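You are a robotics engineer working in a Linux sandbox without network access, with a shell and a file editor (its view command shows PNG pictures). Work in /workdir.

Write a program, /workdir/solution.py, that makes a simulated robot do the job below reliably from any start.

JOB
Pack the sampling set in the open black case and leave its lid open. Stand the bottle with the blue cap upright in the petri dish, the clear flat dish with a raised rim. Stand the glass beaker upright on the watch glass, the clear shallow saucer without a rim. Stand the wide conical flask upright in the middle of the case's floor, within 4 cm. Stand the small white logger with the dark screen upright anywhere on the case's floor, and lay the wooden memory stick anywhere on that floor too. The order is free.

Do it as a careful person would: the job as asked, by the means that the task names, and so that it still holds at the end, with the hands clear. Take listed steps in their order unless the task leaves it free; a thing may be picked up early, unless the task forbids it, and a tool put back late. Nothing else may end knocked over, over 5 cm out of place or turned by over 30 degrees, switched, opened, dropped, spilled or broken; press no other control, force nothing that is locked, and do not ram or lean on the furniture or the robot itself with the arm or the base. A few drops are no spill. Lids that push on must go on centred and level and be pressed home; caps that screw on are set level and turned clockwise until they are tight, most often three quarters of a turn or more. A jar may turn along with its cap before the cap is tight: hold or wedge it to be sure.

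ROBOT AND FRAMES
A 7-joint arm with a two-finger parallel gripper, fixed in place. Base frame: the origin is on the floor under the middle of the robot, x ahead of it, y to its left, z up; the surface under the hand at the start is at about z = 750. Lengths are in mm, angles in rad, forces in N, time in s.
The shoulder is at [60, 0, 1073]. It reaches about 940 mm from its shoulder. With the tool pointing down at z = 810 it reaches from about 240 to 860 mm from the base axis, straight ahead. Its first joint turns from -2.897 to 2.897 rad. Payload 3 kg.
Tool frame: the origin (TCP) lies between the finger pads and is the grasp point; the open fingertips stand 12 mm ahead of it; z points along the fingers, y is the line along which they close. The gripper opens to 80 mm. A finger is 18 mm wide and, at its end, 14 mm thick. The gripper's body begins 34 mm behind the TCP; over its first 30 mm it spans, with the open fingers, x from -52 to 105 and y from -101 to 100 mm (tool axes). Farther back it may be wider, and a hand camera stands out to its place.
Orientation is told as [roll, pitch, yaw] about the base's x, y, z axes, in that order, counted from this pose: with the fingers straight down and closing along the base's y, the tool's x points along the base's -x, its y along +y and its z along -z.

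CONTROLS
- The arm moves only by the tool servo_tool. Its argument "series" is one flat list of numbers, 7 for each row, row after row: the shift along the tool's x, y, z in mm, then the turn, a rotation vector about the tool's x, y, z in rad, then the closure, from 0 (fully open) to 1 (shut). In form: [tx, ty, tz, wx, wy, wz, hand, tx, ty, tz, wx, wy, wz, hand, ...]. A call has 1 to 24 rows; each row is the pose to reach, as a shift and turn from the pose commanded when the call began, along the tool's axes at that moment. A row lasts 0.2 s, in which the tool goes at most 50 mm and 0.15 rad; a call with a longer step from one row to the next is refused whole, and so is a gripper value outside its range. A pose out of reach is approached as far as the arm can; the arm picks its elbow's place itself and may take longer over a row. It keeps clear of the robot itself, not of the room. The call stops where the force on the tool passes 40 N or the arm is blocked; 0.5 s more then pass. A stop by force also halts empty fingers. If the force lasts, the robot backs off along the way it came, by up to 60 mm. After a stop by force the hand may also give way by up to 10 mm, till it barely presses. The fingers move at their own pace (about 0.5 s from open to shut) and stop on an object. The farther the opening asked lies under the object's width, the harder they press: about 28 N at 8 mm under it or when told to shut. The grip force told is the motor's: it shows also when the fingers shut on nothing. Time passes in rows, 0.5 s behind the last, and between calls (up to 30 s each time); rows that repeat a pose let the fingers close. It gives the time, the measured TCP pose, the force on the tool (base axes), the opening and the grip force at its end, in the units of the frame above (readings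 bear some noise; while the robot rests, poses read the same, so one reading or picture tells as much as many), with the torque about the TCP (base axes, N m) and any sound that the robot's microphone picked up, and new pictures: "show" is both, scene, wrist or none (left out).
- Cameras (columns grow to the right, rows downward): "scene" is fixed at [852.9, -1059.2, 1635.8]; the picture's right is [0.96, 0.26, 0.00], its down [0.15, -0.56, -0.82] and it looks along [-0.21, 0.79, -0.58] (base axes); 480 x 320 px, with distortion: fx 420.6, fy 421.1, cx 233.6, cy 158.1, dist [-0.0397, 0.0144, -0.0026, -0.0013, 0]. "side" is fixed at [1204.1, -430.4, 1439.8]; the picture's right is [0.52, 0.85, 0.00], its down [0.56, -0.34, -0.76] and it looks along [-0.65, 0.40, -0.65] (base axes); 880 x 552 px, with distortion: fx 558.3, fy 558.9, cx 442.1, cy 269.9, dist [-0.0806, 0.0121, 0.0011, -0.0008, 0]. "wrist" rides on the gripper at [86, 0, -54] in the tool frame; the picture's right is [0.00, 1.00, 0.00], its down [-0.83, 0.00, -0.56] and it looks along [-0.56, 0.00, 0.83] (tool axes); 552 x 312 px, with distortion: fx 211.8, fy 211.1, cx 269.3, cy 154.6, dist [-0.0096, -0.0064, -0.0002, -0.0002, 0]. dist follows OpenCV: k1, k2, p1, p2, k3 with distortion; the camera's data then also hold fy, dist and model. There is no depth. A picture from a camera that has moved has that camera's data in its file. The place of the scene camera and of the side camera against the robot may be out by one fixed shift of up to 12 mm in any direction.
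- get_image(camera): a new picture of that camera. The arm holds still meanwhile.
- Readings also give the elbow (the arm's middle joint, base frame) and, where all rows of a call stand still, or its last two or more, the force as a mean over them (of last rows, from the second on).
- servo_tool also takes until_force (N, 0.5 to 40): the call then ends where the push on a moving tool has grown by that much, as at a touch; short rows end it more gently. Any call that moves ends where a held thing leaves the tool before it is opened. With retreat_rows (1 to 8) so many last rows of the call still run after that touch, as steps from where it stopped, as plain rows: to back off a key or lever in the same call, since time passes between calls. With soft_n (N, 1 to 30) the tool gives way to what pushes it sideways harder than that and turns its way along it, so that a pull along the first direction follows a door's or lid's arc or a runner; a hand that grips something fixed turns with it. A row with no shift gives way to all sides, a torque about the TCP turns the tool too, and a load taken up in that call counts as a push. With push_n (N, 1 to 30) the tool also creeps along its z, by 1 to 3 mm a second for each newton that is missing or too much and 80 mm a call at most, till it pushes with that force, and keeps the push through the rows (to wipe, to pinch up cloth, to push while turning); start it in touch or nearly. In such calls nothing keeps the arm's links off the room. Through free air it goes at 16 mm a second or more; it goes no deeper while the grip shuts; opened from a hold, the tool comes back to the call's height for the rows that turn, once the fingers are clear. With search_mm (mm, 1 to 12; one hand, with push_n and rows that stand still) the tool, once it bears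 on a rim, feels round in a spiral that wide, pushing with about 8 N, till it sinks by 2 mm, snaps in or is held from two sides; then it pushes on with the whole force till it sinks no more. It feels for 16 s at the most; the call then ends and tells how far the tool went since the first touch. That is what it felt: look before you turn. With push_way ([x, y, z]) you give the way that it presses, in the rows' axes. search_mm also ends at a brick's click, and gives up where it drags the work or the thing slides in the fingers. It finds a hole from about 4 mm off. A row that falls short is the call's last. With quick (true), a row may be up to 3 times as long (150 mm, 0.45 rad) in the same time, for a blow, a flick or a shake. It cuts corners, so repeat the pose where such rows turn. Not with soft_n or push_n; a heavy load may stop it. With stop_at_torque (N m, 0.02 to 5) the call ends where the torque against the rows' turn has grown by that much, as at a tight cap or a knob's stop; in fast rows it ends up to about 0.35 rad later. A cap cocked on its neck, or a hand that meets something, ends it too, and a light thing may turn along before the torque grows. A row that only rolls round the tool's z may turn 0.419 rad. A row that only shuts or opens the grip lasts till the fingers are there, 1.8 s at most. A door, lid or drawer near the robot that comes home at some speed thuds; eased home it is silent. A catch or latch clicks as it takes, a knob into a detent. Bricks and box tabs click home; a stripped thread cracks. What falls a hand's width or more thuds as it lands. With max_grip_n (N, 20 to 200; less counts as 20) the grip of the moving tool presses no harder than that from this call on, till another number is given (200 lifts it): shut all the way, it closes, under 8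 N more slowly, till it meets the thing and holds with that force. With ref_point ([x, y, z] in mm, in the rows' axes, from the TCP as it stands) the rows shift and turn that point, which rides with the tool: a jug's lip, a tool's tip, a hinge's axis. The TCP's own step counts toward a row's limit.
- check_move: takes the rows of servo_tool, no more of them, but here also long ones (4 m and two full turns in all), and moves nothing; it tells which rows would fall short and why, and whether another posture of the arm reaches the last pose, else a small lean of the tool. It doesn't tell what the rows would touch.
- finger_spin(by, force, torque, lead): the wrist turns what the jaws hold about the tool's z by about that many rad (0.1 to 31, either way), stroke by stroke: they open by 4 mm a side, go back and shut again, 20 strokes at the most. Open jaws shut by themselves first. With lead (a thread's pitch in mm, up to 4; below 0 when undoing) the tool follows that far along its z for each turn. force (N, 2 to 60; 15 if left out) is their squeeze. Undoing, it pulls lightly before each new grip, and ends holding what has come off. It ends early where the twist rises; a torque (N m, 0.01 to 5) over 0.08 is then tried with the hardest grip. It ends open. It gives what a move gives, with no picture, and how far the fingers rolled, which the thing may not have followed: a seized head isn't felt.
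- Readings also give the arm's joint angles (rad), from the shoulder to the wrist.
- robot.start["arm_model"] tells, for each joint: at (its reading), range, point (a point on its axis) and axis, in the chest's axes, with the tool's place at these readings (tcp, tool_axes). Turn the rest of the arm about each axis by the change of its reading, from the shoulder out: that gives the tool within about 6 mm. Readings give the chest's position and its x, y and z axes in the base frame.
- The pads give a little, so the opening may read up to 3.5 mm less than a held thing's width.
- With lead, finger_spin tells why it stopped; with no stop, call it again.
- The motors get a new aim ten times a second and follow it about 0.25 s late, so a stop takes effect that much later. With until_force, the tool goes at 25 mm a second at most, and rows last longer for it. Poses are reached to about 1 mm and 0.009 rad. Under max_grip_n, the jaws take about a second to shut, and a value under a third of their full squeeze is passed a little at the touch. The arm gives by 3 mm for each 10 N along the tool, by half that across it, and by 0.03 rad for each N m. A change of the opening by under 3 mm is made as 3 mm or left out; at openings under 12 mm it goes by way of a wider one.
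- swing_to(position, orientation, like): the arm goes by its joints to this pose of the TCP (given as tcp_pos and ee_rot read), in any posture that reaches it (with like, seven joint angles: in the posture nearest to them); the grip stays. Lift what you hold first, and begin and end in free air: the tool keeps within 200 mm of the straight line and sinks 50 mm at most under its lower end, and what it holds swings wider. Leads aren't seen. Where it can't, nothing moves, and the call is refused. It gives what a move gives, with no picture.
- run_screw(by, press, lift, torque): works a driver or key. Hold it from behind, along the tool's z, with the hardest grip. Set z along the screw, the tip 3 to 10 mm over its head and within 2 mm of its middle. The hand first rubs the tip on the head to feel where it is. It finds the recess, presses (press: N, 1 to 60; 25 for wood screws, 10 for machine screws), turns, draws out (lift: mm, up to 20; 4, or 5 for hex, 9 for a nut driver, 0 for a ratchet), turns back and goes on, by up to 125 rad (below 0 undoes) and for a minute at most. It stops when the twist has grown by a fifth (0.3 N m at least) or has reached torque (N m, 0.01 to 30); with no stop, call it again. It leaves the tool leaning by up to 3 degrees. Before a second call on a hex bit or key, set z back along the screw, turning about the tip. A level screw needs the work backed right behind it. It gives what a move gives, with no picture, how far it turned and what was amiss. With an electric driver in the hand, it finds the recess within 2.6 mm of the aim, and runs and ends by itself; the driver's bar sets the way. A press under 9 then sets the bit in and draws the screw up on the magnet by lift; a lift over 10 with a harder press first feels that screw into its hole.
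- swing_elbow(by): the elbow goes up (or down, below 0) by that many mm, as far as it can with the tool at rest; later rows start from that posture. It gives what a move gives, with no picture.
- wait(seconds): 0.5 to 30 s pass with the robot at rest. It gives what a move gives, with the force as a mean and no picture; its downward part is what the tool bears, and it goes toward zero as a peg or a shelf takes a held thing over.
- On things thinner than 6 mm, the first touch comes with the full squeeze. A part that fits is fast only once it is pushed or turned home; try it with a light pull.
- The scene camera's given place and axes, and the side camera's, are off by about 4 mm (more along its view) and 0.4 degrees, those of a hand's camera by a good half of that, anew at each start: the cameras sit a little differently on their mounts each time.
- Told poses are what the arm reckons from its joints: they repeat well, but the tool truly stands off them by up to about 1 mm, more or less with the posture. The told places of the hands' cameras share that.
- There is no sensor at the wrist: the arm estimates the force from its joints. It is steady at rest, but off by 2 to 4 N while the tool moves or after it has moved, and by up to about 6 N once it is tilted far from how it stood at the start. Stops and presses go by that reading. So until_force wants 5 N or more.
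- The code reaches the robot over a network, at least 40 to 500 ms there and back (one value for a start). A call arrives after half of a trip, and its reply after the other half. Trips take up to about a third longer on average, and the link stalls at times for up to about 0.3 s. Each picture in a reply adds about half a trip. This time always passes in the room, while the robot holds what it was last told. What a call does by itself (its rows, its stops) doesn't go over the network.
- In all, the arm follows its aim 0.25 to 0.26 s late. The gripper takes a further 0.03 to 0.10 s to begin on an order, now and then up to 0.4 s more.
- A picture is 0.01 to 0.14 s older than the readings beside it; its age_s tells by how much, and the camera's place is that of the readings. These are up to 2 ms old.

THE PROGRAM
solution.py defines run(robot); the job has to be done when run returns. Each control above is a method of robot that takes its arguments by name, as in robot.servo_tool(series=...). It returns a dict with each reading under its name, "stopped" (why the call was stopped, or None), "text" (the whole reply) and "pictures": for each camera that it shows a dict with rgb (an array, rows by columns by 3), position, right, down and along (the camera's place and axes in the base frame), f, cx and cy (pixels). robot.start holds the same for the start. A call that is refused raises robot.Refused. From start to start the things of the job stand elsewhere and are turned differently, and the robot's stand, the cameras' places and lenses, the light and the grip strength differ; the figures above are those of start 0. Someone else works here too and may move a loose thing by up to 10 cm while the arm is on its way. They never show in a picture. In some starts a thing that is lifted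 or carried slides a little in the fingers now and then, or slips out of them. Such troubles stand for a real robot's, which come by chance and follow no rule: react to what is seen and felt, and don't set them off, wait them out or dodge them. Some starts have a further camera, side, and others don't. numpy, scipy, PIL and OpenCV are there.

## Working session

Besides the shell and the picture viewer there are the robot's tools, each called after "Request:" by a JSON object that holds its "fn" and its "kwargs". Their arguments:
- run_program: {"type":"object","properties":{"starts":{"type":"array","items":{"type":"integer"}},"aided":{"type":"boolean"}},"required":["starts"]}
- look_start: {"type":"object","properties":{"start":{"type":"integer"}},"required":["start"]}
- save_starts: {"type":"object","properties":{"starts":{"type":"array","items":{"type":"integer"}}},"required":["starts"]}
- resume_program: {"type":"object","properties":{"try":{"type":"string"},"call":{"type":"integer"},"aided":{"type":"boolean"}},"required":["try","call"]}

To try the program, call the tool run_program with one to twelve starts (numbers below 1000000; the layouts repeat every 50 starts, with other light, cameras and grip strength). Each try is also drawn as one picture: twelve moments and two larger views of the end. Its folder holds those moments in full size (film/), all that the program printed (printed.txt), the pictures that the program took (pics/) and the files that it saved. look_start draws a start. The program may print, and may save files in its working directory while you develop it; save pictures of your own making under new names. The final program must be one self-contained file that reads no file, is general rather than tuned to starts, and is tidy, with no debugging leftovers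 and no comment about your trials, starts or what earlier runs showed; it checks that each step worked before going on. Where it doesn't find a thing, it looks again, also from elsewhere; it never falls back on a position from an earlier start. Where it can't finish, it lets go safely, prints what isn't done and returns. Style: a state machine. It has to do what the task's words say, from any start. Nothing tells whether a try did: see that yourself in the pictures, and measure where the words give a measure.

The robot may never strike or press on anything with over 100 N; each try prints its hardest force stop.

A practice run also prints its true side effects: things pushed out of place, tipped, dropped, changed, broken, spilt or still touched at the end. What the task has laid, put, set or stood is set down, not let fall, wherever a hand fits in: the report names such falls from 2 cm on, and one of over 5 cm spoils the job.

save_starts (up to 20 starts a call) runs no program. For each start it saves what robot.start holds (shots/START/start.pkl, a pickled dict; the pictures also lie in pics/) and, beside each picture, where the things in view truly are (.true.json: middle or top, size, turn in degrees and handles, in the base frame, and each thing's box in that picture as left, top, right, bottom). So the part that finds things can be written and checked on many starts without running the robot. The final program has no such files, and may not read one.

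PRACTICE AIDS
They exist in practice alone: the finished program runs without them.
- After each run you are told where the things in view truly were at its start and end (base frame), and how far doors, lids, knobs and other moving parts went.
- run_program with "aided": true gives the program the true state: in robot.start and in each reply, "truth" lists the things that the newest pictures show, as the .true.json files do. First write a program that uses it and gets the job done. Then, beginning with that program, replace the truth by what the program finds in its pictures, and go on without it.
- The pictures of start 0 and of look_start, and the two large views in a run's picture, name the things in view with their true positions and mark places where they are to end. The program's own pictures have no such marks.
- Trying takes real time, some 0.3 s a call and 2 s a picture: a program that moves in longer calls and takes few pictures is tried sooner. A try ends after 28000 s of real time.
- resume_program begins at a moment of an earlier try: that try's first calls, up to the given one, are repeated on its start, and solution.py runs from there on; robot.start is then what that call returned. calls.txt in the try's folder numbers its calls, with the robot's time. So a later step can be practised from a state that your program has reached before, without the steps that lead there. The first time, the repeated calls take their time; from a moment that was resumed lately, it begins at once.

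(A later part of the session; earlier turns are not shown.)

```bash
cd /workdir && cat src/a_arm.py src/b_shapes.py src/e_things.py
```

```text
from collections import Counter, namedtuple
from copy import copy

import cv2
import numpy as np
from scipy.ndimage import median_filter
from scipy.sparse.csgraph import dijkstra
from scipy.spatial.transform import Rotation


# ---------------------------------------------------------------- geometry

UP = np.array([0.0, 0.0, 1.0])
TOOL_DOWN = np.diag([-1.0, 1.0, -1.0])


def turn(axis, angle):
    """Rotation matrices about the x (0), y (1) or z (2) axis."""
    angle = np.asarray(angle, float)
    i, j = (axis + 1) % 3, (axis + 2) % 3
    m = np.zeros(angle.shape + (3, 3))
    m[..., axis, axis] = 1
    m[..., i, i] = m[..., j, j] = np.cos(angle)
    m[..., j, i] = np.sin(angle)
    m[..., i, j] = -m[..., j, i]
    return m


def pose(rot=np.eye(3), at=(0, 0, 0)):
    """Homogeneous transforms from rotations and positions, broadcast against each other."""
    rot, at = np.asarray(rot, float), np.asarray(at, float)
    m = np.zeros(np.broadcast_shapes(rot.shape[:-2], at.shape[:-1]) + (4, 4))
    m[..., :3, :3], m[..., :3, 3], m[..., 3, 3] = rot, at, 1
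    return m


def flat_pose(x, y, z, yaw=0.0):
    return pose(turn(2, yaw), np.stack(np.broadcast_arrays(x, y, z), -1))


def inverse(m):
    rot = np.swapaxes(m[..., :3, :3], -1, -2)
    return pose(rot, -(rot @ m[..., :3, 3:])[..., 0])


def apply(m, points):
    """Points (n, 3) carried by transforms (..., 4, 4)."""
    return np.asarray(points, float) @ np.swapaxes(m[..., :3, :3], -1, -2) + m[..., None, :3, 3]


def moved(m, shift):
    """The poses shifted along the base axes."""
    return pose(m[..., :3, :3], m[..., :3, 3] + shift)


def unit(vectors):
    return vectors / (np.linalg.norm(vectors, axis=-1, keepdims=True) + 1e-9)


def yaw_of(m):
    return np.arctan2(m[..., 1, 0], m[..., 0, 0])


def wrapped(angle):
    return (angle + np.pi) % (2 * np.pi) - np.pi


def rotvec(rot):
    return Rotation.from_matrix(rot.reshape(-1, 3, 3)).as_rotvec().reshape(rot.shape[:-1])


def from_rotvec(w):
    w = np.asarray(w, float)
    return Rotation.from_rotvec(w.reshape(-1, 3)).as_matrix().reshape(w.shape + (3,))


def between(a, b, share):
    """The pose at that share of the straight way from a to b."""
    w = rotvec(np.swapaxes(a[..., :3, :3], -1, -2) @ b[..., :3, :3])
    return pose(a[..., :3, :3] @ from_rotvec(w * share),
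                a[..., :3, 3] + share * (b[..., :3, 3] - a[..., :3, 3]))


def tool_axes(yaw, tilt=0.0):
    """Fingers down, turned by yaw; a positive tilt swings their tips towards the camera's side."""
    return turn(2, yaw) @ turn(1, tilt) @ TOOL_DOWN


def grid(*axes):
    """Every combination of the values, one a row."""
    return np.stack(np.meshgrid(*axes, indexing="ij"), -1).reshape(-1, len(axes)).astype(float)


# ---------------------------------------------------------------- the arm

SHOULDER = np.array([60.0, 0.0, 1073.0])
QUARTER = np.pi / 2
FULL_OPENING = 80.0
LINKS = [pose(at=SHOULDER), pose(turn(0, -QUARTER)), pose(turn(0, QUARTER), (0, -316, 0)),
         pose(turn(0, QUARTER), (82.5, 0, 0)), pose(turn(0, -QUARTER), (-82.5, 384, 0)),
         pose(turn(0, QUARTER)), pose(turn(0, QUARTER), (88, 0, 0))]
FLANGE_TO_TCP = pose(turn(2, 0.75 * np.pi), (0, 0, 207))
JOINT_SIGN = np.array([1, 1, 1, -1, 1, -1, 1])
JOINT_ZERO = np.array([0, 0, 0, 0, 0, np.pi, np.pi / 4])
JOINT_LOW = np.array([-2.75, -1.65, -2.75, 0.56, -2.75, -0.48, -3.55])
JOINT_HIGH = np.array([2.75, 1.65, 2.75, 2.96, 2.75, 3.0, 1.98])


def link_frames(q):
    """Frames of the seven links and of the tool, (..., 8, 4, 4), for joint readings (..., 7)."""
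    spins = pose(turn(2, np.asarray(q) * JOINT_SIGN + JOINT_ZERO))
    frames, m = [], np.eye(4)
    for k, link in enumerate(LINKS):
        m = m @ link @ spins[..., k, :, :]
        frames.append(m)
    return np.stack(frames + [m @ FLANGE_TO_TCP], -3)


def tool_pose(q):
    return link_frames(q)[..., 7, :, :]


def solve_joints(goal, q, rounds=25):
    """Least-motion joint angles that bring the tool from q to the goals, and which ones get there."""
    q = np.array(np.broadcast_to(q, goal.shape[:-2] + (7,)))
    size, busy = np.zeros(len(q)), np.arange(len(q))
    for k in range(rounds + 1):
        if not len(busy):
            break
        frames = link_frames(q[busy])
        tool = frames[:, 7]
        error = np.concatenate([(goal[busy, :3, 3] - tool[:, :3, 3]) / 400,
                                rotvec(goal[busy, :3, :3] @ np.swapaxes(tool[:, :3, :3], 1, 2))], 1)
        size[busy] = np.linalg.norm(error, axis=1)
        axes = frames[:, :7, :3, 2] * JOINT_SIGN[:, None]
        lever = (tool[:, None, :3, 3] - frames[:, :7, :3, 3]) / 400
        jac = np.concatenate([np.cross(axes, lever), axes], 2)
        damping = (1e-4 + 0.02 * size[busy])[:, None, None] * np.eye(6)
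        step = (jac @ np.linalg.solve(np.swapaxes(jac, 1, 2) @ jac + damping, error[..., None]))[..., 0]
        step /= np.maximum(1, np.abs(step).max(1, keepdims=True) / 0.5)
        q[busy] = np.clip(q[busy] + step, JOINT_LOW, JOINT_HIGH)
        busy = busy[size[busy] > 5e-4]
    return q, size < 2e-3


def natural_joints(goal, swivel=0.0, bend=1.0):
    """Elbow-up postures for the goals, the elbow swung sideways by about that angle, the wrist bent that way."""
    reach = goal[:, :3, 3] - 207 * goal[:, :3, 2] - SHOULDER
    bearing = np.arctan2(reach[:, 1], reach[:, 0])
    out = np.maximum(np.hypot(reach[:, 0], reach[:, 1]) - 80, 50)
    span = np.clip(np.hypot(out, reach[:, 2]), 250, 712)
    q = np.zeros((len(goal), 7))
    q[:, 3] = 0.467 + np.arccos((span ** 2 - 326.6 ** 2 - 392.8 ** 2) / (2 * 326.6 * 392.8))
    q[:, 1] = np.arctan2(out, reach[:, 2]) - 0.255 - np.arccos(
        (span ** 2 + 326.6 ** 2 - 392.8 ** 2) / (2 * span * 326.6))
    q[:, 0], q[:, 2] = bearing - swivel, swivel
    local = np.einsum("nij,ni->nj", link_frames(q)[:, 3, :3, :3], goal[:, :3, 2])
    q[:, 4] = np.arctan2(-bend * local[:, 2], bend * local[:, 0])
    q[:, 5] = bend * np.arccos(np.clip(local[:, 1], -1, 1))
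    rest = np.swapaxes(tool_pose(q)[:, :3, :3], 1, 2) @ goal[:, :3, :3]
    middle = (JOINT_LOW[6] + JOINT_HIGH[6]) / 2
    q[:, 6] = wrapped(yaw_of(rest) - middle) + middle
    return solve_joints(goal, np.clip(q, JOINT_LOW, JOINT_HIGH))


def balls(points, radius):
    points = np.asarray(points, float).reshape(-1, 3)
    return np.column_stack([points, np.broadcast_to(radius, len(points))])


ARM_BALLS = {
    2: balls([(0, 0, -110), (40, 30, -50), (82, 55, 0)], 66),
    3: balls([(0, 0, 55), (-40, 45, 30), (-82, 95, 0)], 66),
    4: np.vstack([balls([(0, 0, -220), (0, 25, -175), (0, 30, 0), (0, 78, 0)], 57),
                  balls([(0, 70, -135), (0, 85, -95), (0, 92, -55)], 42)]),
    5: balls([(0, 0, 8), (45, 10, 5), (88, 33, 0), (88, -10, 0)], 52),
    6: np.vstack([balls([(0, 0, 70)], 48), balls([(25, 45, 82), (45, 25, 82), (45, 62, 86), (62, 45, 86)], 26)]),
}
PALM_BALLS = np.vstack([
    balls(grid([-3, 3], np.linspace(-84, 84, 11), [-51]), 18),
    balls(grid([-5, 5], np.linspace(-80, 80, 7), [-76]), 25),
    balls(grid([0], np.linspace(-72, 72, 7), [-98]), 32),
    balls(grid([-42], [-8, 8], [-52, -72]), 14),
    balls([(90, 0, -60)], 22), balls([(72, 0, -74), (55, 0, -86)], 13)])


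def hand_balls(opening):
    """The hand as balls in the tool frame."""
    finger = np.vstack([balls(grid([-4, 4], [5, 9], [6.5, -2]), 5.8),
                        balls([(0, 10, -12), (0, 14, -21), (0, 16, -30)], (10, 11, 12))])
    finger[:, 1] += opening / 2
    return np.vstack([finger, finger * (1, -1, 1, 1), PALM_BALLS])


def arm_balls(frames):
    """Centres (..., n, 3) and radii of the balls that cover the links from the elbow on."""
    return (np.concatenate([apply(frames[..., k, :, :], b[:, :3]) for k, b in ARM_BALLS.items()], -2),
            np.concatenate([b[:, 3] for b in ARM_BALLS.values()]))


# ---------------------------------------------------------------- solids

class Block:
    """A box between two corners, given in some frame."""

    def __init__(self, low, high, frame=np.eye(4)):
        low, high = np.array(low, float), np.array(high, float)
        self.half = (high - low) / 2
        self.frame = frame @ pose(at=(low + high) / 2)

    def placed(self, frame):
        return Block(-self.half, self.half, frame @ self.frame)

    def local(self, points):
        return (points - self.frame[:3, 3]) @ self.frame[:3, :3]

    def distance(self, points):
        p = self.local(points)
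        a, b, c = (np.abs(p[..., k]) - self.half[k] for k in range(3))
        outside = np.sqrt(np.maximum(a, 0) ** 2 + np.maximum(b, 0) ** 2 + np.maximum(c, 0) ** 2)
        return outside + np.minimum(np.maximum(np.maximum(a, b), c), 0)

    def hides(self, eye, points):
        """Whether the block lies between the eye and each point."""
        a = self.local(eye)
        way = self.local(points) - a
        way = np.where(np.abs(way) < 1e-6, 1e-6, way)
        near, far = (-self.half - a) / way, (self.half - a) / way
        enter, leave = np.minimum(near, far).max(-1), np.maximum(near, far).min(-1)
        return (enter < leave) & (leave > 0) & (enter < 1)


class Cone(Block):
    """A round solid about a frame's z, from one height and radius to another."""

    def __init__(self, z0, z1, r0, r1, frame=np.eye(4)):
        wide = max(r0, r1)
        super().__init__((-wide, -wide, z0), (wide, wide, z1), frame)
        self.radii = r0, r1

    def placed(self, frame):
        return Cone(-self.half[2], self.half[2], *self.radii, frame @ self.frame)

    def distance(self, points):
        p = self.local(points)
        slope = (self.radii[1] - self.radii[0]) / (2 * self.half[2])
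        radius = np.mean(self.radii) + slope * np.clip(p[..., 2], -self.half[2], self.half[2])
        a = (np.hypot(p[..., 0], p[..., 1]) - radius) / np.hypot(1, slope)
        b = np.abs(p[..., 2]) - self.half[2]
        return np.hypot(np.maximum(a, 0), np.maximum(b, 0)) + np.minimum(np.maximum(a, b), 0)

    def hides(self, eye, points):
        return self.distance(eye + np.multiply.outer(np.linspace(0, 1, 40), points - eye)).min(0) < 0


def placed(solids, frame):
    return [s.placed(frame) for s in solids]


def above(solids, level):
    """Those of the solids that rise over the level, and over the floor of the case."""
    return [s for s in solids if s.frame[2, 3] + s.half[2] > max(level, FLOOR_LEVEL) + 1]


def clearance(centres, radii, solids, cap=40.0):
    """The least gap, up to cap, between each set of balls (..., n, 3) and the solids."""
    gap = np.full(centres.shape[:-2], cap)
    if not centres.size:
        return gap
    middle = centres.mean(-2)
    spread = (np.linalg.norm(centres - middle[..., None, :], axis=-1) + radii).max(-1)
    for solid in solids:
        near = solid.distance(middle) - spread < gap
        if near.any():
            gap[near] = np.minimum(gap[near], (solid.distance(centres[near]) - radii).min(-1))
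    return gap


def ring(radius, z, count=48):
    angle = np.arange(count) * 2 * np.pi / count
    return np.column_stack([radius * np.cos(angle), radius * np.sin(angle), np.full(count, float(z))])


def rounded(half_x, half_y, radius, *levels):
    """The corners of a slab with rounded upright edges."""
    arc = ring(radius, 0, 24) @ turn(2, 1e-3).T
    plan = arc + np.sign(arc) * (half_x - radius, half_y - radius, 0)
    plan = np.vstack([plan, plan * (1, -1, 1), plan * (-1, 1, 1)])
    return np.vstack([plan + z * UP for z in levels])


def segment(a, b, count):
    return np.linspace(np.array(a, float), np.array(b, float), count)


# ---------------------------------------------------------------- sizes of the furniture and the case

BENCH_Z = 750.0
BENCH = Block((-2000, -2000, -100), (2000, 2000, 0), pose(at=(0, 0, BENCH_Z)))

# The workstation's frame lies on the bench at the computer's front left corner, y towards the wall.
COMPUTER_TOP = 96.0
COMPUTER = Block((0, 0, 0), (338, 298, COMPUTER_TOP))
KEYBOARD = Block((-223, -87, 0), (223, 87, 22), flat_pose(74, -119, 0, 0.025))
MONITOR = Block((-150, 0, 0), (480, 62, 385), pose(turn(0, -0.06), (0, 186, 180)))
MONITOR_FOOT = [Cone(COMPUTER_TOP, 107, r, r, pose(at=(182 + x, 195, 0))) for x, r in ((-45, 82), (0, 101), (45, 82))]
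LOT_TAG = Block((120, 68, COMPUTER_TOP), (210, 195, 107))
ANALYSER = Block((-1100, -240, 0), (-350, 420, 460))
WORKSTATION = [
    COMPUTER, MONITOR, *MONITOR_FOOT, LOT_TAG, ANALYSER,
    Block((-155, -212, 0), (303, -25, 28)),
    Block((300, -202, 0), (400, -22, 38)),
    Block((140, 215, 0), (205, 280, 300)),
    Block((-1100, -140, 460), (-330, 420, 900)),
    Block((-400, 30, 440), (-120, 420, 900)),
    Block((-1100, -180, 603), (-195, 420, 662)),
    Block((-400, 250, 0), (1200, 500, 1000)),
    Block((455, -560, 0), (1200, -140, 45)),
    Block((640, -560, 0), (1200, -140, 130)),
]

# The case's frame lies on the bench under its middle, y towards the hinge.
FLOOR_Z = 4.0
FLOOR_LEVEL = BENCH_Z + FLOOR_Z
CASE_BODY = Block((-145, -125, 0), (145, 125, 40))
CASE_WALLS = [Block((-145, -125, 0), (145, -119, 40)), Block((-145, 119, 0), (145, 125, 40)),
              Block((-145, -125, 0), (-139, 125, 40)), Block((139, -125, 0), (145, 125, 40))]
CASE_FLOOR = Block((-145, -125, -20), (145, 125, FLOOR_Z))
HINGE = pose(turn(0, np.radians(-100)), (0, 125, 58))
LID = Block((-145, -250, -18), (145, 0, 0), HINGE)
LID_CATCH = Block((-40, -262, -18), (40, -250, 0), HINGE)


# ---------------------------------------------------------------- the things and how they are held

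def stance_pose(stance):
    """Tool poses for stances: rows of x, y, z, yaw and tilt."""
    return pose(tool_axes(stance[..., 3], stance[..., 4]), stance[..., :3])


def stance_of(tool):
    yaw = np.arctan2(-tool[0, 1], tool[1, 1])
    return np.array([*tool[:3, 3], yaw, np.arctan2(*-(turn(2, -yaw) @ tool[:3, 2])[::2])])


def stance_at(spot, grip):
    """The stances that take things at spots (x, y, z, yaw) by grips, which are stances in their frames."""
    spot, grip = np.asarray(spot, float), np.asarray(grip, float)
    at = spot[..., :3] + (turn(2, spot[..., 3]) @ grip[..., :3, None])[..., 0]
    return np.concatenate([at, np.stack(np.broadcast_arrays(spot[..., 3] + grip[..., 3], grip[..., 4]), -1)], -1)


def spot_frame(spot):
    return flat_pose(*np.moveaxis(np.asarray(spot, float), -1, 0))


def spot_of(frame):
    return np.array([*frame[:3, 3], yaw_of(frame)])


def shifted(stance, shift):
    shift = np.asarray(shift, float)
    return stance + np.concatenate([shift, np.zeros(shift.shape[:-1] + (stance.shape[-1] - 3,))], -1)


def backed_off(stance, distance):
    return shifted(stance, -distance * stance_pose(stance)[..., :3, 2])


class Grip:
    """One way to hold a thing: the stances that do it, the width held and how much it is disliked."""

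    def __init__(self, yaws, tilt, height, width, opening, cost, back=0.0):
        yaws = np.asarray(yaws, float)
        self.stances = np.column_stack([back * np.cos(yaws), back * np.sin(yaws), np.full(len(yaws), height),
                                        yaws, np.full(len(yaws), tilt)])
        self.width, self.opening, self.cost = width, opening, cost


class Kind:
    """A thing's looks, its shape as solids and as balls in the frame of its foot, and its grips."""

    def __init__(self, name, looks, solids, cover=None, grips=()):
        self.name, self.looks, self.solids, self.cover = name, looks, solids, cover
        self.radius, self.height = solids[0].half[:2].min(), solids[-1].frame[2, 3] + solids[-1].half[2]
        self.grips = [g for g in grips if clearance(
            apply(stance_pose(g.stances[:1]), PALM_BALLS[:, :3]), PALM_BALLS[:, 3], solids)[0] > 3]


def round_cover(*rings):
    """Balls that line a round thing, ring by ring of radius and height."""
    return np.vstack([balls(ring(r - 6, z, 16 if r > 25 else 8), 6) for r, z in rings])


def block_cover(half_x, half_y, height, radius):
    steps = [np.linspace(low + radius, high - radius, int((high - low) / (3 * radius)) + 2)
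             for low, high in ((-half_x, half_x), (-half_y, half_y), (0, height))]
    return balls(np.unique(grid(*steps), axis=0), radius + 0.5)


ALL_YAWS = np.radians(np.arange(0, 360, 15))
ALONG, ACROSS = np.array([0, np.pi]), np.array([QUARTER, -QUARTER])


def tilts(*degrees):
    return np.radians(sorted({sign * d for d in degrees for sign in (1, -1)}))


BOTTLE = Kind("bottle", BOTTLE_LOOKS, [Cone(0, 100, 35, 35), Cone(100, 116, 35, 22), Cone(116, 142, 23.5, 23.5)],
              round_cover((35, 6), (35, 24), (35, 42), (35, 60), (35, 78), (35, 96), (23.5, 122), (23.5, 136)),
              [Grip(ALL_YAWS, t, 130, 47, 76, abs(t)) for t in tilts(0, 10, 20, 30, 45, 60)])
BEAKER = Kind("beaker", BEAKER_LOOKS, [Cone(0, 95, 35.5, 35.5)],
              round_cover((35, 6), (35, 24), (35, 42), (35, 60), (35, 76), (39, 89)),
              [Grip(ALL_YAWS, t, 71 + 20 * abs(t), 69, 80, 2 * abs(t)) for t in tilts(0, 8, 15, 22, 30, 38)])
FLASK = Kind("flask", FLASK_LOOKS, [Cone(0, 14, 42, 42), Cone(14, 105, 42, 17), Cone(105, 145, 18, 18)],
             round_cover((42, 6), (40, 22), (35, 40), (29, 62), (23, 85), (18, 110), (18, 139)),
             [Grip(ALL_YAWS, t, 121 + 6 * abs(t), 35, 70, abs(t)) for t in tilts(0, 15, 30, 45, 60)])
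LOGGER = Kind("logger", LOGGER_LOOKS, [Block((-34, -14, 0), (34, 14, 70)), Block((-26, -14, 70), (26, 14, 78))],
              block_cover(34, 14, 76, 6),
              [Grip(ALONG, t, 52 + 5 * abs(t), 28, 60, abs(t), np.clip(22 * t, -17, 17)) for t in tilts(0, 15, 30, 42, 52, 62, 72)]
              + [Grip(ACROSS, t, 55, 68, 80, 0.7 + abs(t)) for t in tilts(0, 15, 30, 42, 52, 62, 72)])
STICK = Kind("wooden memory stick", STICK_LOOKS, [Block((-10.5, -32, 0), (10.5, 32, 10))], block_cover(10.5, 32, 10, 4.5),
             [Grip(yaws, t, 1.5 + 12 * np.cos(t) + 8 * abs(np.sin(t)), width, opening, cost + abs(t), back)
              for yaws, width, opening, cost, back in (
                  (ACROSS, 21, 40, 0, 0), (ACROSS, 21, 29, 0.6, 0), (ACROSS, 21, 29, 1, 20), (ACROSS, 21, 29, 1, -20),
                  (ALONG, 64, 78, 3, 0))
              for t in tilts(0, 12, 24, 36, 48)])
WHITE_STICK = Kind("white memory stick", WHITE_STICK_LOOKS, [Block((-9.5, -22.5, 0), (9.5, 22.5, 8))])
PETRI = Kind("petri dish", PETRI_LOOKS, [Cone(0, 14, 44, 44)])
WATCH_GLASS = Kind("watch glass", WATCH_GLASS_LOOKS, [Cone(0, 13, 40, 40)])
BOX = Kind("black box", None, [Block((-76, -27, 0), (76, 27, 87))], block_cover(76, 27, 87, 9),
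           [Grip(ALONG, t, 70, 50, 80, abs(t)) for t in tilts(0, 15, 30)])

PACKING_ORDER = [STICK, LOGGER, BEAKER, BOTTLE, FLASK]
DISH_FOR = {BOTTLE: PETRI, BEAKER: WATCH_GLASS}
SEAT = {PETRI: 4.0, WATCH_GLASS: 9.0}
```

```bash
cd /workdir && cat src/f_plan.py src/g_world.py
```

```text
# ---------------------------------------------------------------- planning moves

TRUNK = [Cone(-400, 130, 105, 105, pose(at=SHOULDER)), Block((-260, -190, 0), (190, 190, 745))]
HAND_CORNERS = np.vstack([balls(grid([0], [-76, 76], [-98, -60]), 30), PALM_BALLS[-3:-2]])
ARM_SLACK = 8.0
SAFE_LEVEL = BENCH_Z + 175
POSTURE_SEEDS = np.vstack([grid([0, 0.6, -0.6, 1.2, -1.2], [1]), grid([0, 0.7, -0.7], [-1])])
LONGEST_SWING = np.array([1.0, 0.9, 1.0, 0.9, 1.4, 1.2, 2.0])


def straight(*stances, count=5):
    """Evenly spaced stances along the lines through the given ones, without the first."""
    share = np.linspace(0, 1, count + 1)[1:, None]
    return np.concatenate([a[..., None, :] + share * (b - a)[..., None, :]
                           for a, b in zip(stances, stances[1:])], -2)


def crowding(gap, least):
    """The cost of coming that close to something; below the least gap it is endless."""
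    return np.where(gap < least, np.inf, 10 / np.maximum(gap + 2, 1))


def best_of(costs, count):
    order = np.argsort(costs)[:count]
    return order[np.isfinite(costs[order])]


class Space:
    """The room as it stands for a hand with some opening, and with a thing held by some stance."""

    def __init__(self, solids, opening, kind=None, held=None):
        self.solids, self.cover, self.upright = list(solids), hand_balls(opening), None
        if kind is not None:
            thing = inverse(stance_pose(held))
            self.cover = np.vstack([self.cover, balls(apply(thing, kind.cover[:, :3]), kind.cover[:, 3])])
            self.upright = thing[:3, 2]

    def tool_gap(self, tools):
        return clearance(apply(tools, self.cover[:, :3]), self.cover[:, 3], self.solids + TRUNK)

    def hand_gap(self, stances):
        return self.tool_gap(stance_pose(stances))

    def arm_gap(self, frames):
        """How far the arm stays from the room and from its own hand."""
        corners = apply(inverse(frames[..., 4, :, :]) @ frames[..., 7, :, :], HAND_CORNERS[:, :3])
        forearm = ARM_BALLS[4]
        apart = np.linalg.norm(corners[..., None, :] - forearm[:, :3], axis=-1) - HAND_CORNERS[:, 3:] - forearm[:, 3]
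        return np.minimum(clearance(*arm_balls(frames), self.solids, 40 + ARM_SLACK) - ARM_SLACK, apart.min((-1, -2)) + 10)

    def gap(self, joints):
        frames = link_frames(joints)
        return np.minimum(self.arm_gap(frames), self.tool_gap(frames[..., 7, :, :]))

    def arm_cost(self, joints):
        """The cost of postures, for nearness to the room, to the joints' limits and to a straight or flipped wrist."""
        slack = np.minimum(joints - JOINT_LOW, JOINT_HIGH - joints).min(-1)
        return (crowding(self.arm_gap(link_frames(joints)), 2) + 0.04 / (slack + 0.03)
                + 0.03 / (np.abs(joints[..., 5]) + 0.02) + 0.5 * (joints[..., 5] < 0) + 0.1 * np.abs(joints[..., 2]))

    def posture_cost(self, stances):
        """The cost of the most natural posture that reaches each stance; endless if there is none."""
        cost = np.full(len(stances), np.inf)
        goals = stance_pose(stances)
        near = np.linalg.norm(goals[:, :3, 3] - 207 * goals[:, :3, 2] - SHOULDER, axis=1) < 805
        for seed in POSTURE_SEEDS:
            todo = np.flatnonzero(near & np.isinf(cost))
            if len(todo):
                joints, reached = natural_joints(goals[todo], *seed)
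                cost[todo[reached]] = self.arm_cost(joints[reached])
        return cost

    def follow(self, joints, paths):
        """The postures in which the arm ends these paths of stances, and the worst cost on the way."""
        joints = np.array(np.broadcast_to(joints, (len(paths), 7)))
        cost = np.zeros(len(paths))
        for k in range(paths.shape[1]):
            alive = np.flatnonzero(np.isfinite(cost))
            if len(alive):
                after, reached = solve_joints(stance_pose(paths[alive, k]), joints[alive], 8)
                smooth = np.abs(after - joints[alive]).max(1) < 0.4
                joints[alive] = after
                cost[alive] = np.where(reached & smooth, np.maximum(cost[alive], self.arm_cost(after)), np.inf)
        return joints, cost

    def entries(self, paths, costs, tightest=0):
        """Postures from which the arm can follow the paths: each one's path, joints and cost."""
        index = np.tile(np.arange(len(paths)), len(POSTURE_SEEDS))
        joints, reached = natural_joints(stance_pose(paths[index, tightest]), *np.repeat(POSTURE_SEEDS, len(paths), 0).T)
        index, joints = index[reached], joints[reached]
        first, before = self.follow(joints, paths[index, tightest::-1])
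        after = self.follow(joints, paths[index, tightest:])[1]
        cost = costs[index] + np.maximum(before, after)
        keep = best_of(cost, 40)
        return index[keep], first[keep], cost[keep]

    def righted(self, tools):
        """The tool poses, turned as little as it takes to hold any load upright."""
        if self.upright is None:
            return tools
        lean = tools[:, :3, :3] @ self.upright
        axis = np.cross(lean, UP)
        axis *= (np.arccos(np.clip(lean[:, 2], -1, 1)) / (np.linalg.norm(axis, axis=1) + 1e-9))[:, None]
        return pose(from_rotvec(axis) @ tools[:, :3, :3], tools[:, :3, 3])

    def stations(self, joints, goals, count, spread, random):
        """Free postures strewn about the ways from the joints to the goals, any load upright."""
        share = np.clip(random.uniform(-0.25, 1.25, (count, 1)), 0, 1)
        seeds = joints + share * (goals[random.integers(len(goals), size=count)] - joints)
        size = spread * random.uniform(0.1, 1, (count, 1))
        seeds = np.clip(seeds + size * random.normal(0, 0.15, (count, 7)) * LONGEST_SWING, JOINT_LOW, JOINT_HIGH)
        tools = tool_pose(seeds)
        inward = (tools[:, :3, 3] - SHOULDER) * (1, 1, 0) * random.uniform(-0.1, 0.3, (count, 1))
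        shift = random.normal(0, 50, (count, 3)) + random.uniform(0, 280, (count, 1)) * UP - inward
        ends = np.tile(np.vstack([joints, goals]), (3, 1))
        rises = np.repeat([60, 110, 170], len(ends) // 3)[:, None] * UP
        tools = np.vstack([moved(tools, size * shift), moved(tool_pose(ends), rises)])
        found = solve_joints(self.righted(tools), np.vstack([seeds, ends]), 8)[0]
        for _ in range(3):
            found = solve_joints(self.righted(tool_pose(found)), found, 2)[0]
        tools = tool_pose(found)
        return found[(np.abs(self.righted(tools) - tools).max((1, 2)) < 0.03) & (self.gap(found) > 20)]

    def swing_cost(self, a, b, gap_a, gap_b):
        """The cost of going by the joints from postures a to b, whose own gaps are given."""
        share = np.linspace(0, 1, 17)[1:-1, None]
        frames = link_frames(a[:, None] + share * (b - a)[:, None])
        tools, ends = frames[..., 7, :, :], tool_pose(np.stack([a, b], 1))[..., :3, 3]
        gap = np.minimum(self.arm_gap(frames), self.tool_gap(tools))
        away = np.linalg.norm(tools[..., None, :3, 3] - ends[:, None], axis=-1)
        least = np.minimum(18, (np.stack([gap_a, gap_b], 1)[:, None] - 2 + 0.1 * away).min(-1))
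        bad = (ends[..., 2].min(1) - tools[..., 2, 3].min(1) > 35) | (away.sum(-1).max(1) > away[:, 0].sum(-1) + 90)
        if self.upright is not None:
            bad |= (tools[..., 2, :3] @ self.upright).min(1) < np.cos(0.17)
        return np.where(bad, np.inf, 3 * (crowding(gap, least) - crowding(40, 0)).mean(1))

    def skimming(self, nodes):
        """For each pair of postures, the cost of travelling low over the bench between them."""
        tools = tool_pose(nodes)
        low = SAFE_LEVEL - (apply(tools, self.cover[:, :3])[..., 2] - self.cover[:, 3]).min(1)
        depth = np.mean([np.maximum(share * low[:, None] + (1 - share) * low, 0) for share in (0.1, 0.3, 0.5, 0.7, 0.9)], 0)
        return depth * np.linalg.norm(tools[:, None, :2, 3] - tools[:, :2, 3], axis=-1) / 4000

    def route(self, joints, goals, costs):
        """The postures through which the arm swings to the most worthwhile goal, and its index; or None."""
        random = np.random.default_rng(0)
        for count, spread in ((130, 1.0), (260, 1.6), (500, 2.0), (900, 1.4)) if len(goals) else ():
            likely = goals[best_of(costs + 0.4 * np.abs((goals - joints) / LONGEST_SWING).max(1), int(8 * spread))]
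            way = self.search(np.vstack([joints, goals, self.stations(joints, likely, count, spread, random)]), costs)
            if way:
                return way
        return None

    def search(self, nodes, costs):
        """The cheapest way from the first node to one of those behind it that have costs, trying few swings."""
        gaps, goals = self.gap(nodes), np.arange(len(costs)) + 1
        apart = np.abs((nodes[:, None] - nodes) / LONGEST_SWING)
        hoped = np.where(apart.max(-1) < 1, 0.12 + 0.25 * np.linalg.norm(apart, axis=-1) ** 1.5, np.inf)
        hoped += self.skimming(nodes)
        tried, found = np.isinf(hoped) | np.eye(len(nodes), dtype=bool), None
        for batch in (15, 30, 60, 120, 200, 300, 400, 500, 600, 700, 800):
            before = dijkstra(hoped, indices=0)
            after = (dijkstra(hoped, indices=goals) + costs[:, None]).min(0)
            if np.isinf(after[0]) or (found and found[0] < after[0] + 0.1 + batch / 250):
                break
            through = np.where(tried, np.inf, before[:, None] + hoped + after)
            i, j = np.unravel_index(best_of(through.ravel(), batch), through.shape)
            if len(i):
                hoped[i, j] = hoped[j, i] = hoped[i, j] + self.swing_cost(nodes[i], nodes[j], gaps[i], gaps[j])
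                tried[i, j] = tried[j, i] = True
            length, previous = dijkstra(np.where(tried, hoped, np.inf), indices=0, return_predecessors=True)
            for goal in best_of(length[goals] + costs, 1):
                way = [goals[goal]]
                while previous[way[0]] > 0:
                    way.insert(0, previous[way[0]])
                found = length[goals[goal]] + costs[goal], nodes[way], goal
        return found and found[1:]


# ---------------------------------------------------------------- what is known of the room, and how to pack it

APPROACH, LIFT = 65.0, 25.0


class World:
    """The frames of the furniture, the spots (x, y, z, yaw) of the things, and what else is in the way."""

    def __init__(self):
        self.workstation = self.case = None
        self.spots, self.packed, self.returning, self.fallen = {}, set(), set(), set()
        self.box, self.unseen = [], [Block((-2000, -2000, BENCH_Z), (2000, 2000, SAFE_LEVEL))]

    def furniture(self):
        return ([BENCH] + placed(WORKSTATION, self.workstation)
                + placed(CASE_WALLS + [CASE_FLOOR, LID, LID_CATCH], self.case))

    def solids(self, without=()):
        found = self.furniture()
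        for kind, spot in self.spots.items():
            if kind not in without:
                found += self.box if kind is BOX else placed(kind.solids, spot_frame(spot))
        return found + self.unseen

    def blinds(self):
        """The solids that may hide things from a camera."""
        return placed([COMPUTER, MONITOR], self.workstation) + placed(CASE_WALLS + [LID], self.case) + self.box

    def ground(self, chart, dishes=True):
        """The level on which a thing would stand in each cell."""
        cells, level = chart.points(BENCH_Z + 10), np.full(chart.shape, BENCH_Z)
        tops = [(KEYBOARD.placed(self.workstation), 24), (COMPUTER.placed(self.workstation), COMPUTER_TOP),
                (CASE_BODY.placed(self.case), FLOOR_Z)]
        tops += [(dish.solids[0].placed(spot_frame(self.spots[dish])), FLOOR_Z + SEAT[dish])
                 for dish in SEAT if dishes and dish in self.spots]
        for solid, top in tops:
            level[solid.distance(cells) < 3] = BENCH_Z + top
        return level

    def in_case(self, points):
        return apply(inverse(self.case), points)

    def unpacked(self):
        return [kind for kind in PACKING_ORDER if kind not in self.packed]

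    def has_berth(self, kind):
        return kind not in DISH_FOR or DISH_FOR[kind] in self.spots

    def in_place(self, kind):
        """Whether the thing is known to stand where the job wants it, and not just to have fallen there."""
        if kind not in self.spots or kind in self.fallen or not self.has_berth(kind):
            return False
        spot = self.spots[kind]
        if kind in DISH_FOR:
            return np.linalg.norm(spot[:2] - self.spots[DISH_FOR[kind]][:2]) < 10
        x, y, z = self.in_case(spot[None, :3])[0]
        return abs(z - FLOOR_Z) < 2 and (np.hypot(x, y) < 38 if kind is FLASK else abs(x) < 130 and abs(y) < 110)

    def berths(self, kind):
        """Places on which the thing may be stood, and the cost of each."""
        if kind in self.returning:
            return self.spots[kind][None, :3], np.zeros(1)
        if kind in DISH_FOR:
            local = np.vstack([ring(off, SEAT[DISH_FOR[kind]], 2 * off + 1) for off in (0, 2, 3, 4, 6)])
            return self.spots[DISH_FOR[kind]][:3] + local, (local[:, :2] ** 2).sum(1) / 6
        if kind is FLASK:
            local = np.vstack([ring(off, FLOOR_Z, off // 2 + 1) for off in (0, 8, 16, 23, 29, 34)])
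            return apply(self.case, local), (local[:, :2] ** 2).sum(1) / 800
        local = grid(np.arange(-112, 113, 16), np.arange(-96, 97, 16), [FLOOR_Z])
        return apply(self.case, local), np.zeros(len(local))

    def kept_free(self, kind):
        """The room that the things still to come will need."""
        solids = []
        for other in (BOTTLE, BEAKER, FLASK):
            if other is not kind and other not in self.packed and self.has_berth(other):
                points, cost = self.berths(other)
                if other is FLASK:
                    around = above(self.solids(without=[FLASK, kind]), FLOOR_LEVEL)
                    cost = cost + crowding(clearance(points[:, None] + FLASK.cover[:, :3], FLASK.cover[:, 3], around), -50)
                solids.append(Cone(0, other.height, 44, 40, pose(at=points[np.argmin(cost)])))
        return solids


def pick_ways(world, kind, grip):
    """Paths from the air into the grip and up again with the thing, and their costs."""
    stances = stance_at(world.spots[kind], grip.stances)
    paths = np.concatenate([backed_off(stances[:, None], np.linspace(APPROACH, 0, 5)[:, None]),
                            straight(stances, shifted(stances, LIFT * UP), count=2)], 1)
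    space = Space(world.solids(without=[kind]), grip.opening)
    beside = Space(above(space.solids, world.spots[kind][2]), grip.opening)
    cost = grip.cost + crowding(beside.hand_gap(paths).min(1), 1) + np.where(space.hand_gap(stances) < 0, np.inf, 0)
    if kind is BEAKER:
        cost += np.where(np.abs(np.sin(grip.stances[:, 3])) > 0.75, np.inf, 0)
    return paths, cost


def place_ways(world, kind, held, opening):
    """Paths that lower a thing held by that stance onto a berth and back off, their costs and the thing's spots."""
    points, cost = world.berths(kind)
    pairs = grid(np.arange(len(points)), ALL_YAWS - held[3] + yaw_of(world.case))
    index = pairs[:, 0].astype(int)
    spots, cost = np.column_stack([points[index], pairs[:, 1]]), cost[index]
    without = [kind, DISH_FOR.get(kind)]
    beside, space = above(world.solids(without), FLOOR_LEVEL), Space(world.solids(without), opening)
    others, leeway = (beside, 5) if kind in DISH_FOR else (beside + world.kept_free(kind), 0)
    cost = cost + crowding(clearance(apply(spot_frame(spots), kind.cover[:, :3]), kind.cover[:, 3], others) + leeway, 1)
    stances = stance_at(spots, held)
    keep = best_of(cost, 900)
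    cost[keep] += crowding(Space(beside, opening).hand_gap(stances[keep]), 2)
    keep = keep[best_of(cost[keep], 300)]
    keep = keep[best_of(cost[keep] + space.posture_cost(stances[keep]), 40)]
    spots, stances, cost = spots[keep], stances[keep], cost[keep]
    aside = np.zeros((len(spots), 3))
    if kind in DISH_FOR:
        aside = np.vstack([aside - 14 * world.case[:3, 1], aside])
        spots, stances, cost = np.vstack([spots, spots]), np.vstack([stances, stances]), np.append(cost, cost + 2)
    down = straight(shifted(stances, 90 * UP + aside * 4 / 3), shifted(stances, 54 * UP + aside * 2 / 3),
                    shifted(stances, 18 * UP), stances, count=2)
    paths = np.concatenate([down, straight(stances, backed_off(stances, APPROACH), count=4)], 1)
    gap = Space(beside, opening, kind, held).hand_gap(down)
    cost += np.where((gap.min(1) < np.minimum(2, gap[:, -1] - 1)) | (space.hand_gap(paths).min(1) < 0), np.inf, 0)
    keep = best_of(cost, 40)
    return paths[keep], cost[keep], spots[keep]


GRIP_STEP, SET_STEP = 4, 5

# A grip, its stance in the thing's frame, the swings that lead to it, and the stances of a short shift if it is one.
Move = namedtuple("Move", "grip held swings shift")


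def plan_hoist(world, kind, move, joints):
    """The stance up to which a held thing can rise straight, as far as the level at which it travels."""
    stance, space = stance_of(tool_pose(joints)), Space(world.solids(without=[kind]), move.grip.width, kind, move.held)
    rises = np.linspace(0, max(SAFE_LEVEL - stance[2] + move.held[2], 0), 11)
    paths = shifted(stance, np.minimum.outer(rises, rises)[..., None] * UP)
    gaps, costs = space.hand_gap(paths).min(1), space.follow(joints, paths)[1]
    free = (gaps >= min(gaps[0] - 1, 12)) & (costs <= costs[0] + 0.4) & np.isfinite(costs)
    return paths[np.flatnonzero(free).max(initial=0), -1]


def plan_placing(world, kind, held, grip, joints):
    """The swings that carry a held thing over its berth, the path from there and the thing's spot; or None."""
    paths, costs, spots = place_ways(world, kind, held, grip.opening)
    space = Space(world.solids(without=[kind]), grip.width, kind, held)
    index, postures, costs = space.entries(paths, costs, SET_STEP)
    route = space.route(joints, postures, costs)
    return route and (route[0], paths[index[route[1]]], spots[index[route[1]]])


def plan_picking(world, kind, joints, opening):
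    """The move that fetches the thing by the best grip by which it can then be packed; or None."""
    space, options, ranked = Space(world.solids(without=[kind]), opening), [], []
    for grip in kind.grips:
        paths, cost = pick_ways(world, kind, grip)
        keep = best_of(cost, 24)
        total = cost[keep] + space.posture_cost(paths[keep, GRIP_STEP])
        if np.isfinite(total).any():
            keep = keep[best_of(total, 14)]
            options.append((total.min(), grip, grip.stances[keep], paths[keep], cost[keep]))
    for least, grip, stances, paths, cost in sorted(options, key=lambda o: o[0]):
        if len(ranked) >= 4 and least + 1.2 > min(r[0] for r in ranked):
            break
        ways, placing, _ = place_ways(world, kind, stances[0], grip.opening)
        placing = space.entries(ways[:8], placing[:8], SET_STEP)[2]
        index, postures, cost = space.entries(paths, cost, GRIP_STEP)
        if len(placing) and len(cost):
            ranked.append((cost.min() + placing.min(), grip, stances[index], paths[index], postures, cost))
    for _, grip, stances, paths, postures, cost in sorted(ranked, key=lambda r: r[0])[:6]:
        route = Space(world.solids(), max(opening, grip.opening)).route(joints, postures, cost)
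        if route:
            swings, k = route
            if plan_placing(world, kind, stances[k], grip, space.follow(postures[k], paths[k, None])[0][0]):
                return Move(grip, stances[k], swings, None)
    return None


def plan_look(world, joints, mount, target, eye):
    """The swings that aim the hand's camera at the target from near the eye; or None."""
    space = Space(world.solids(), FULL_OPENING)
    offsets = np.random.default_rng(0).normal(0, 40, (25, 3)) * np.append(0, np.linspace(0.3, 1.6, 24))[:, None]
    eyes, costs = eye + offsets, np.linalg.norm(offsets, axis=1) / 67
    for solid in world.blinds():
        costs = costs + np.where(solid.hides(target, eyes), np.inf, 0)
    keep = best_of(costs, 25)
    along = target - eyes[keep]
    bearing, dip = np.arctan2(along[:, 1], along[:, 0]), np.arctan2(np.hypot(along[:, 0], along[:, 1]), along[:, 2])
    rolls = ALL_YAWS[::2]
    cameras = pose((turn(2, bearing) @ turn(1, dip))[:, None] @ turn(2, rolls), eyes[keep, None]).reshape(-1, 4, 4)
    tools = cameras @ inverse(mount)
    costs = np.repeat(costs[keep], len(rolls)) + crowding(space.tool_gap(tools), 22) + 0.5 * (1 + tools[:, 2, 2])
    keep = best_of(costs, 300)
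    postures, reached = natural_joints(tools[keep])
    costs = np.where(reached & (space.gap(postures) > 15), costs[keep] + space.arm_cost(postures), np.inf)
    keep = best_of(costs + 0.3 * np.abs((postures - joints) / LONGEST_SWING).max(1), 30)
    route = space.route(joints, postures[keep], costs[keep])
    return route and route[0]
```

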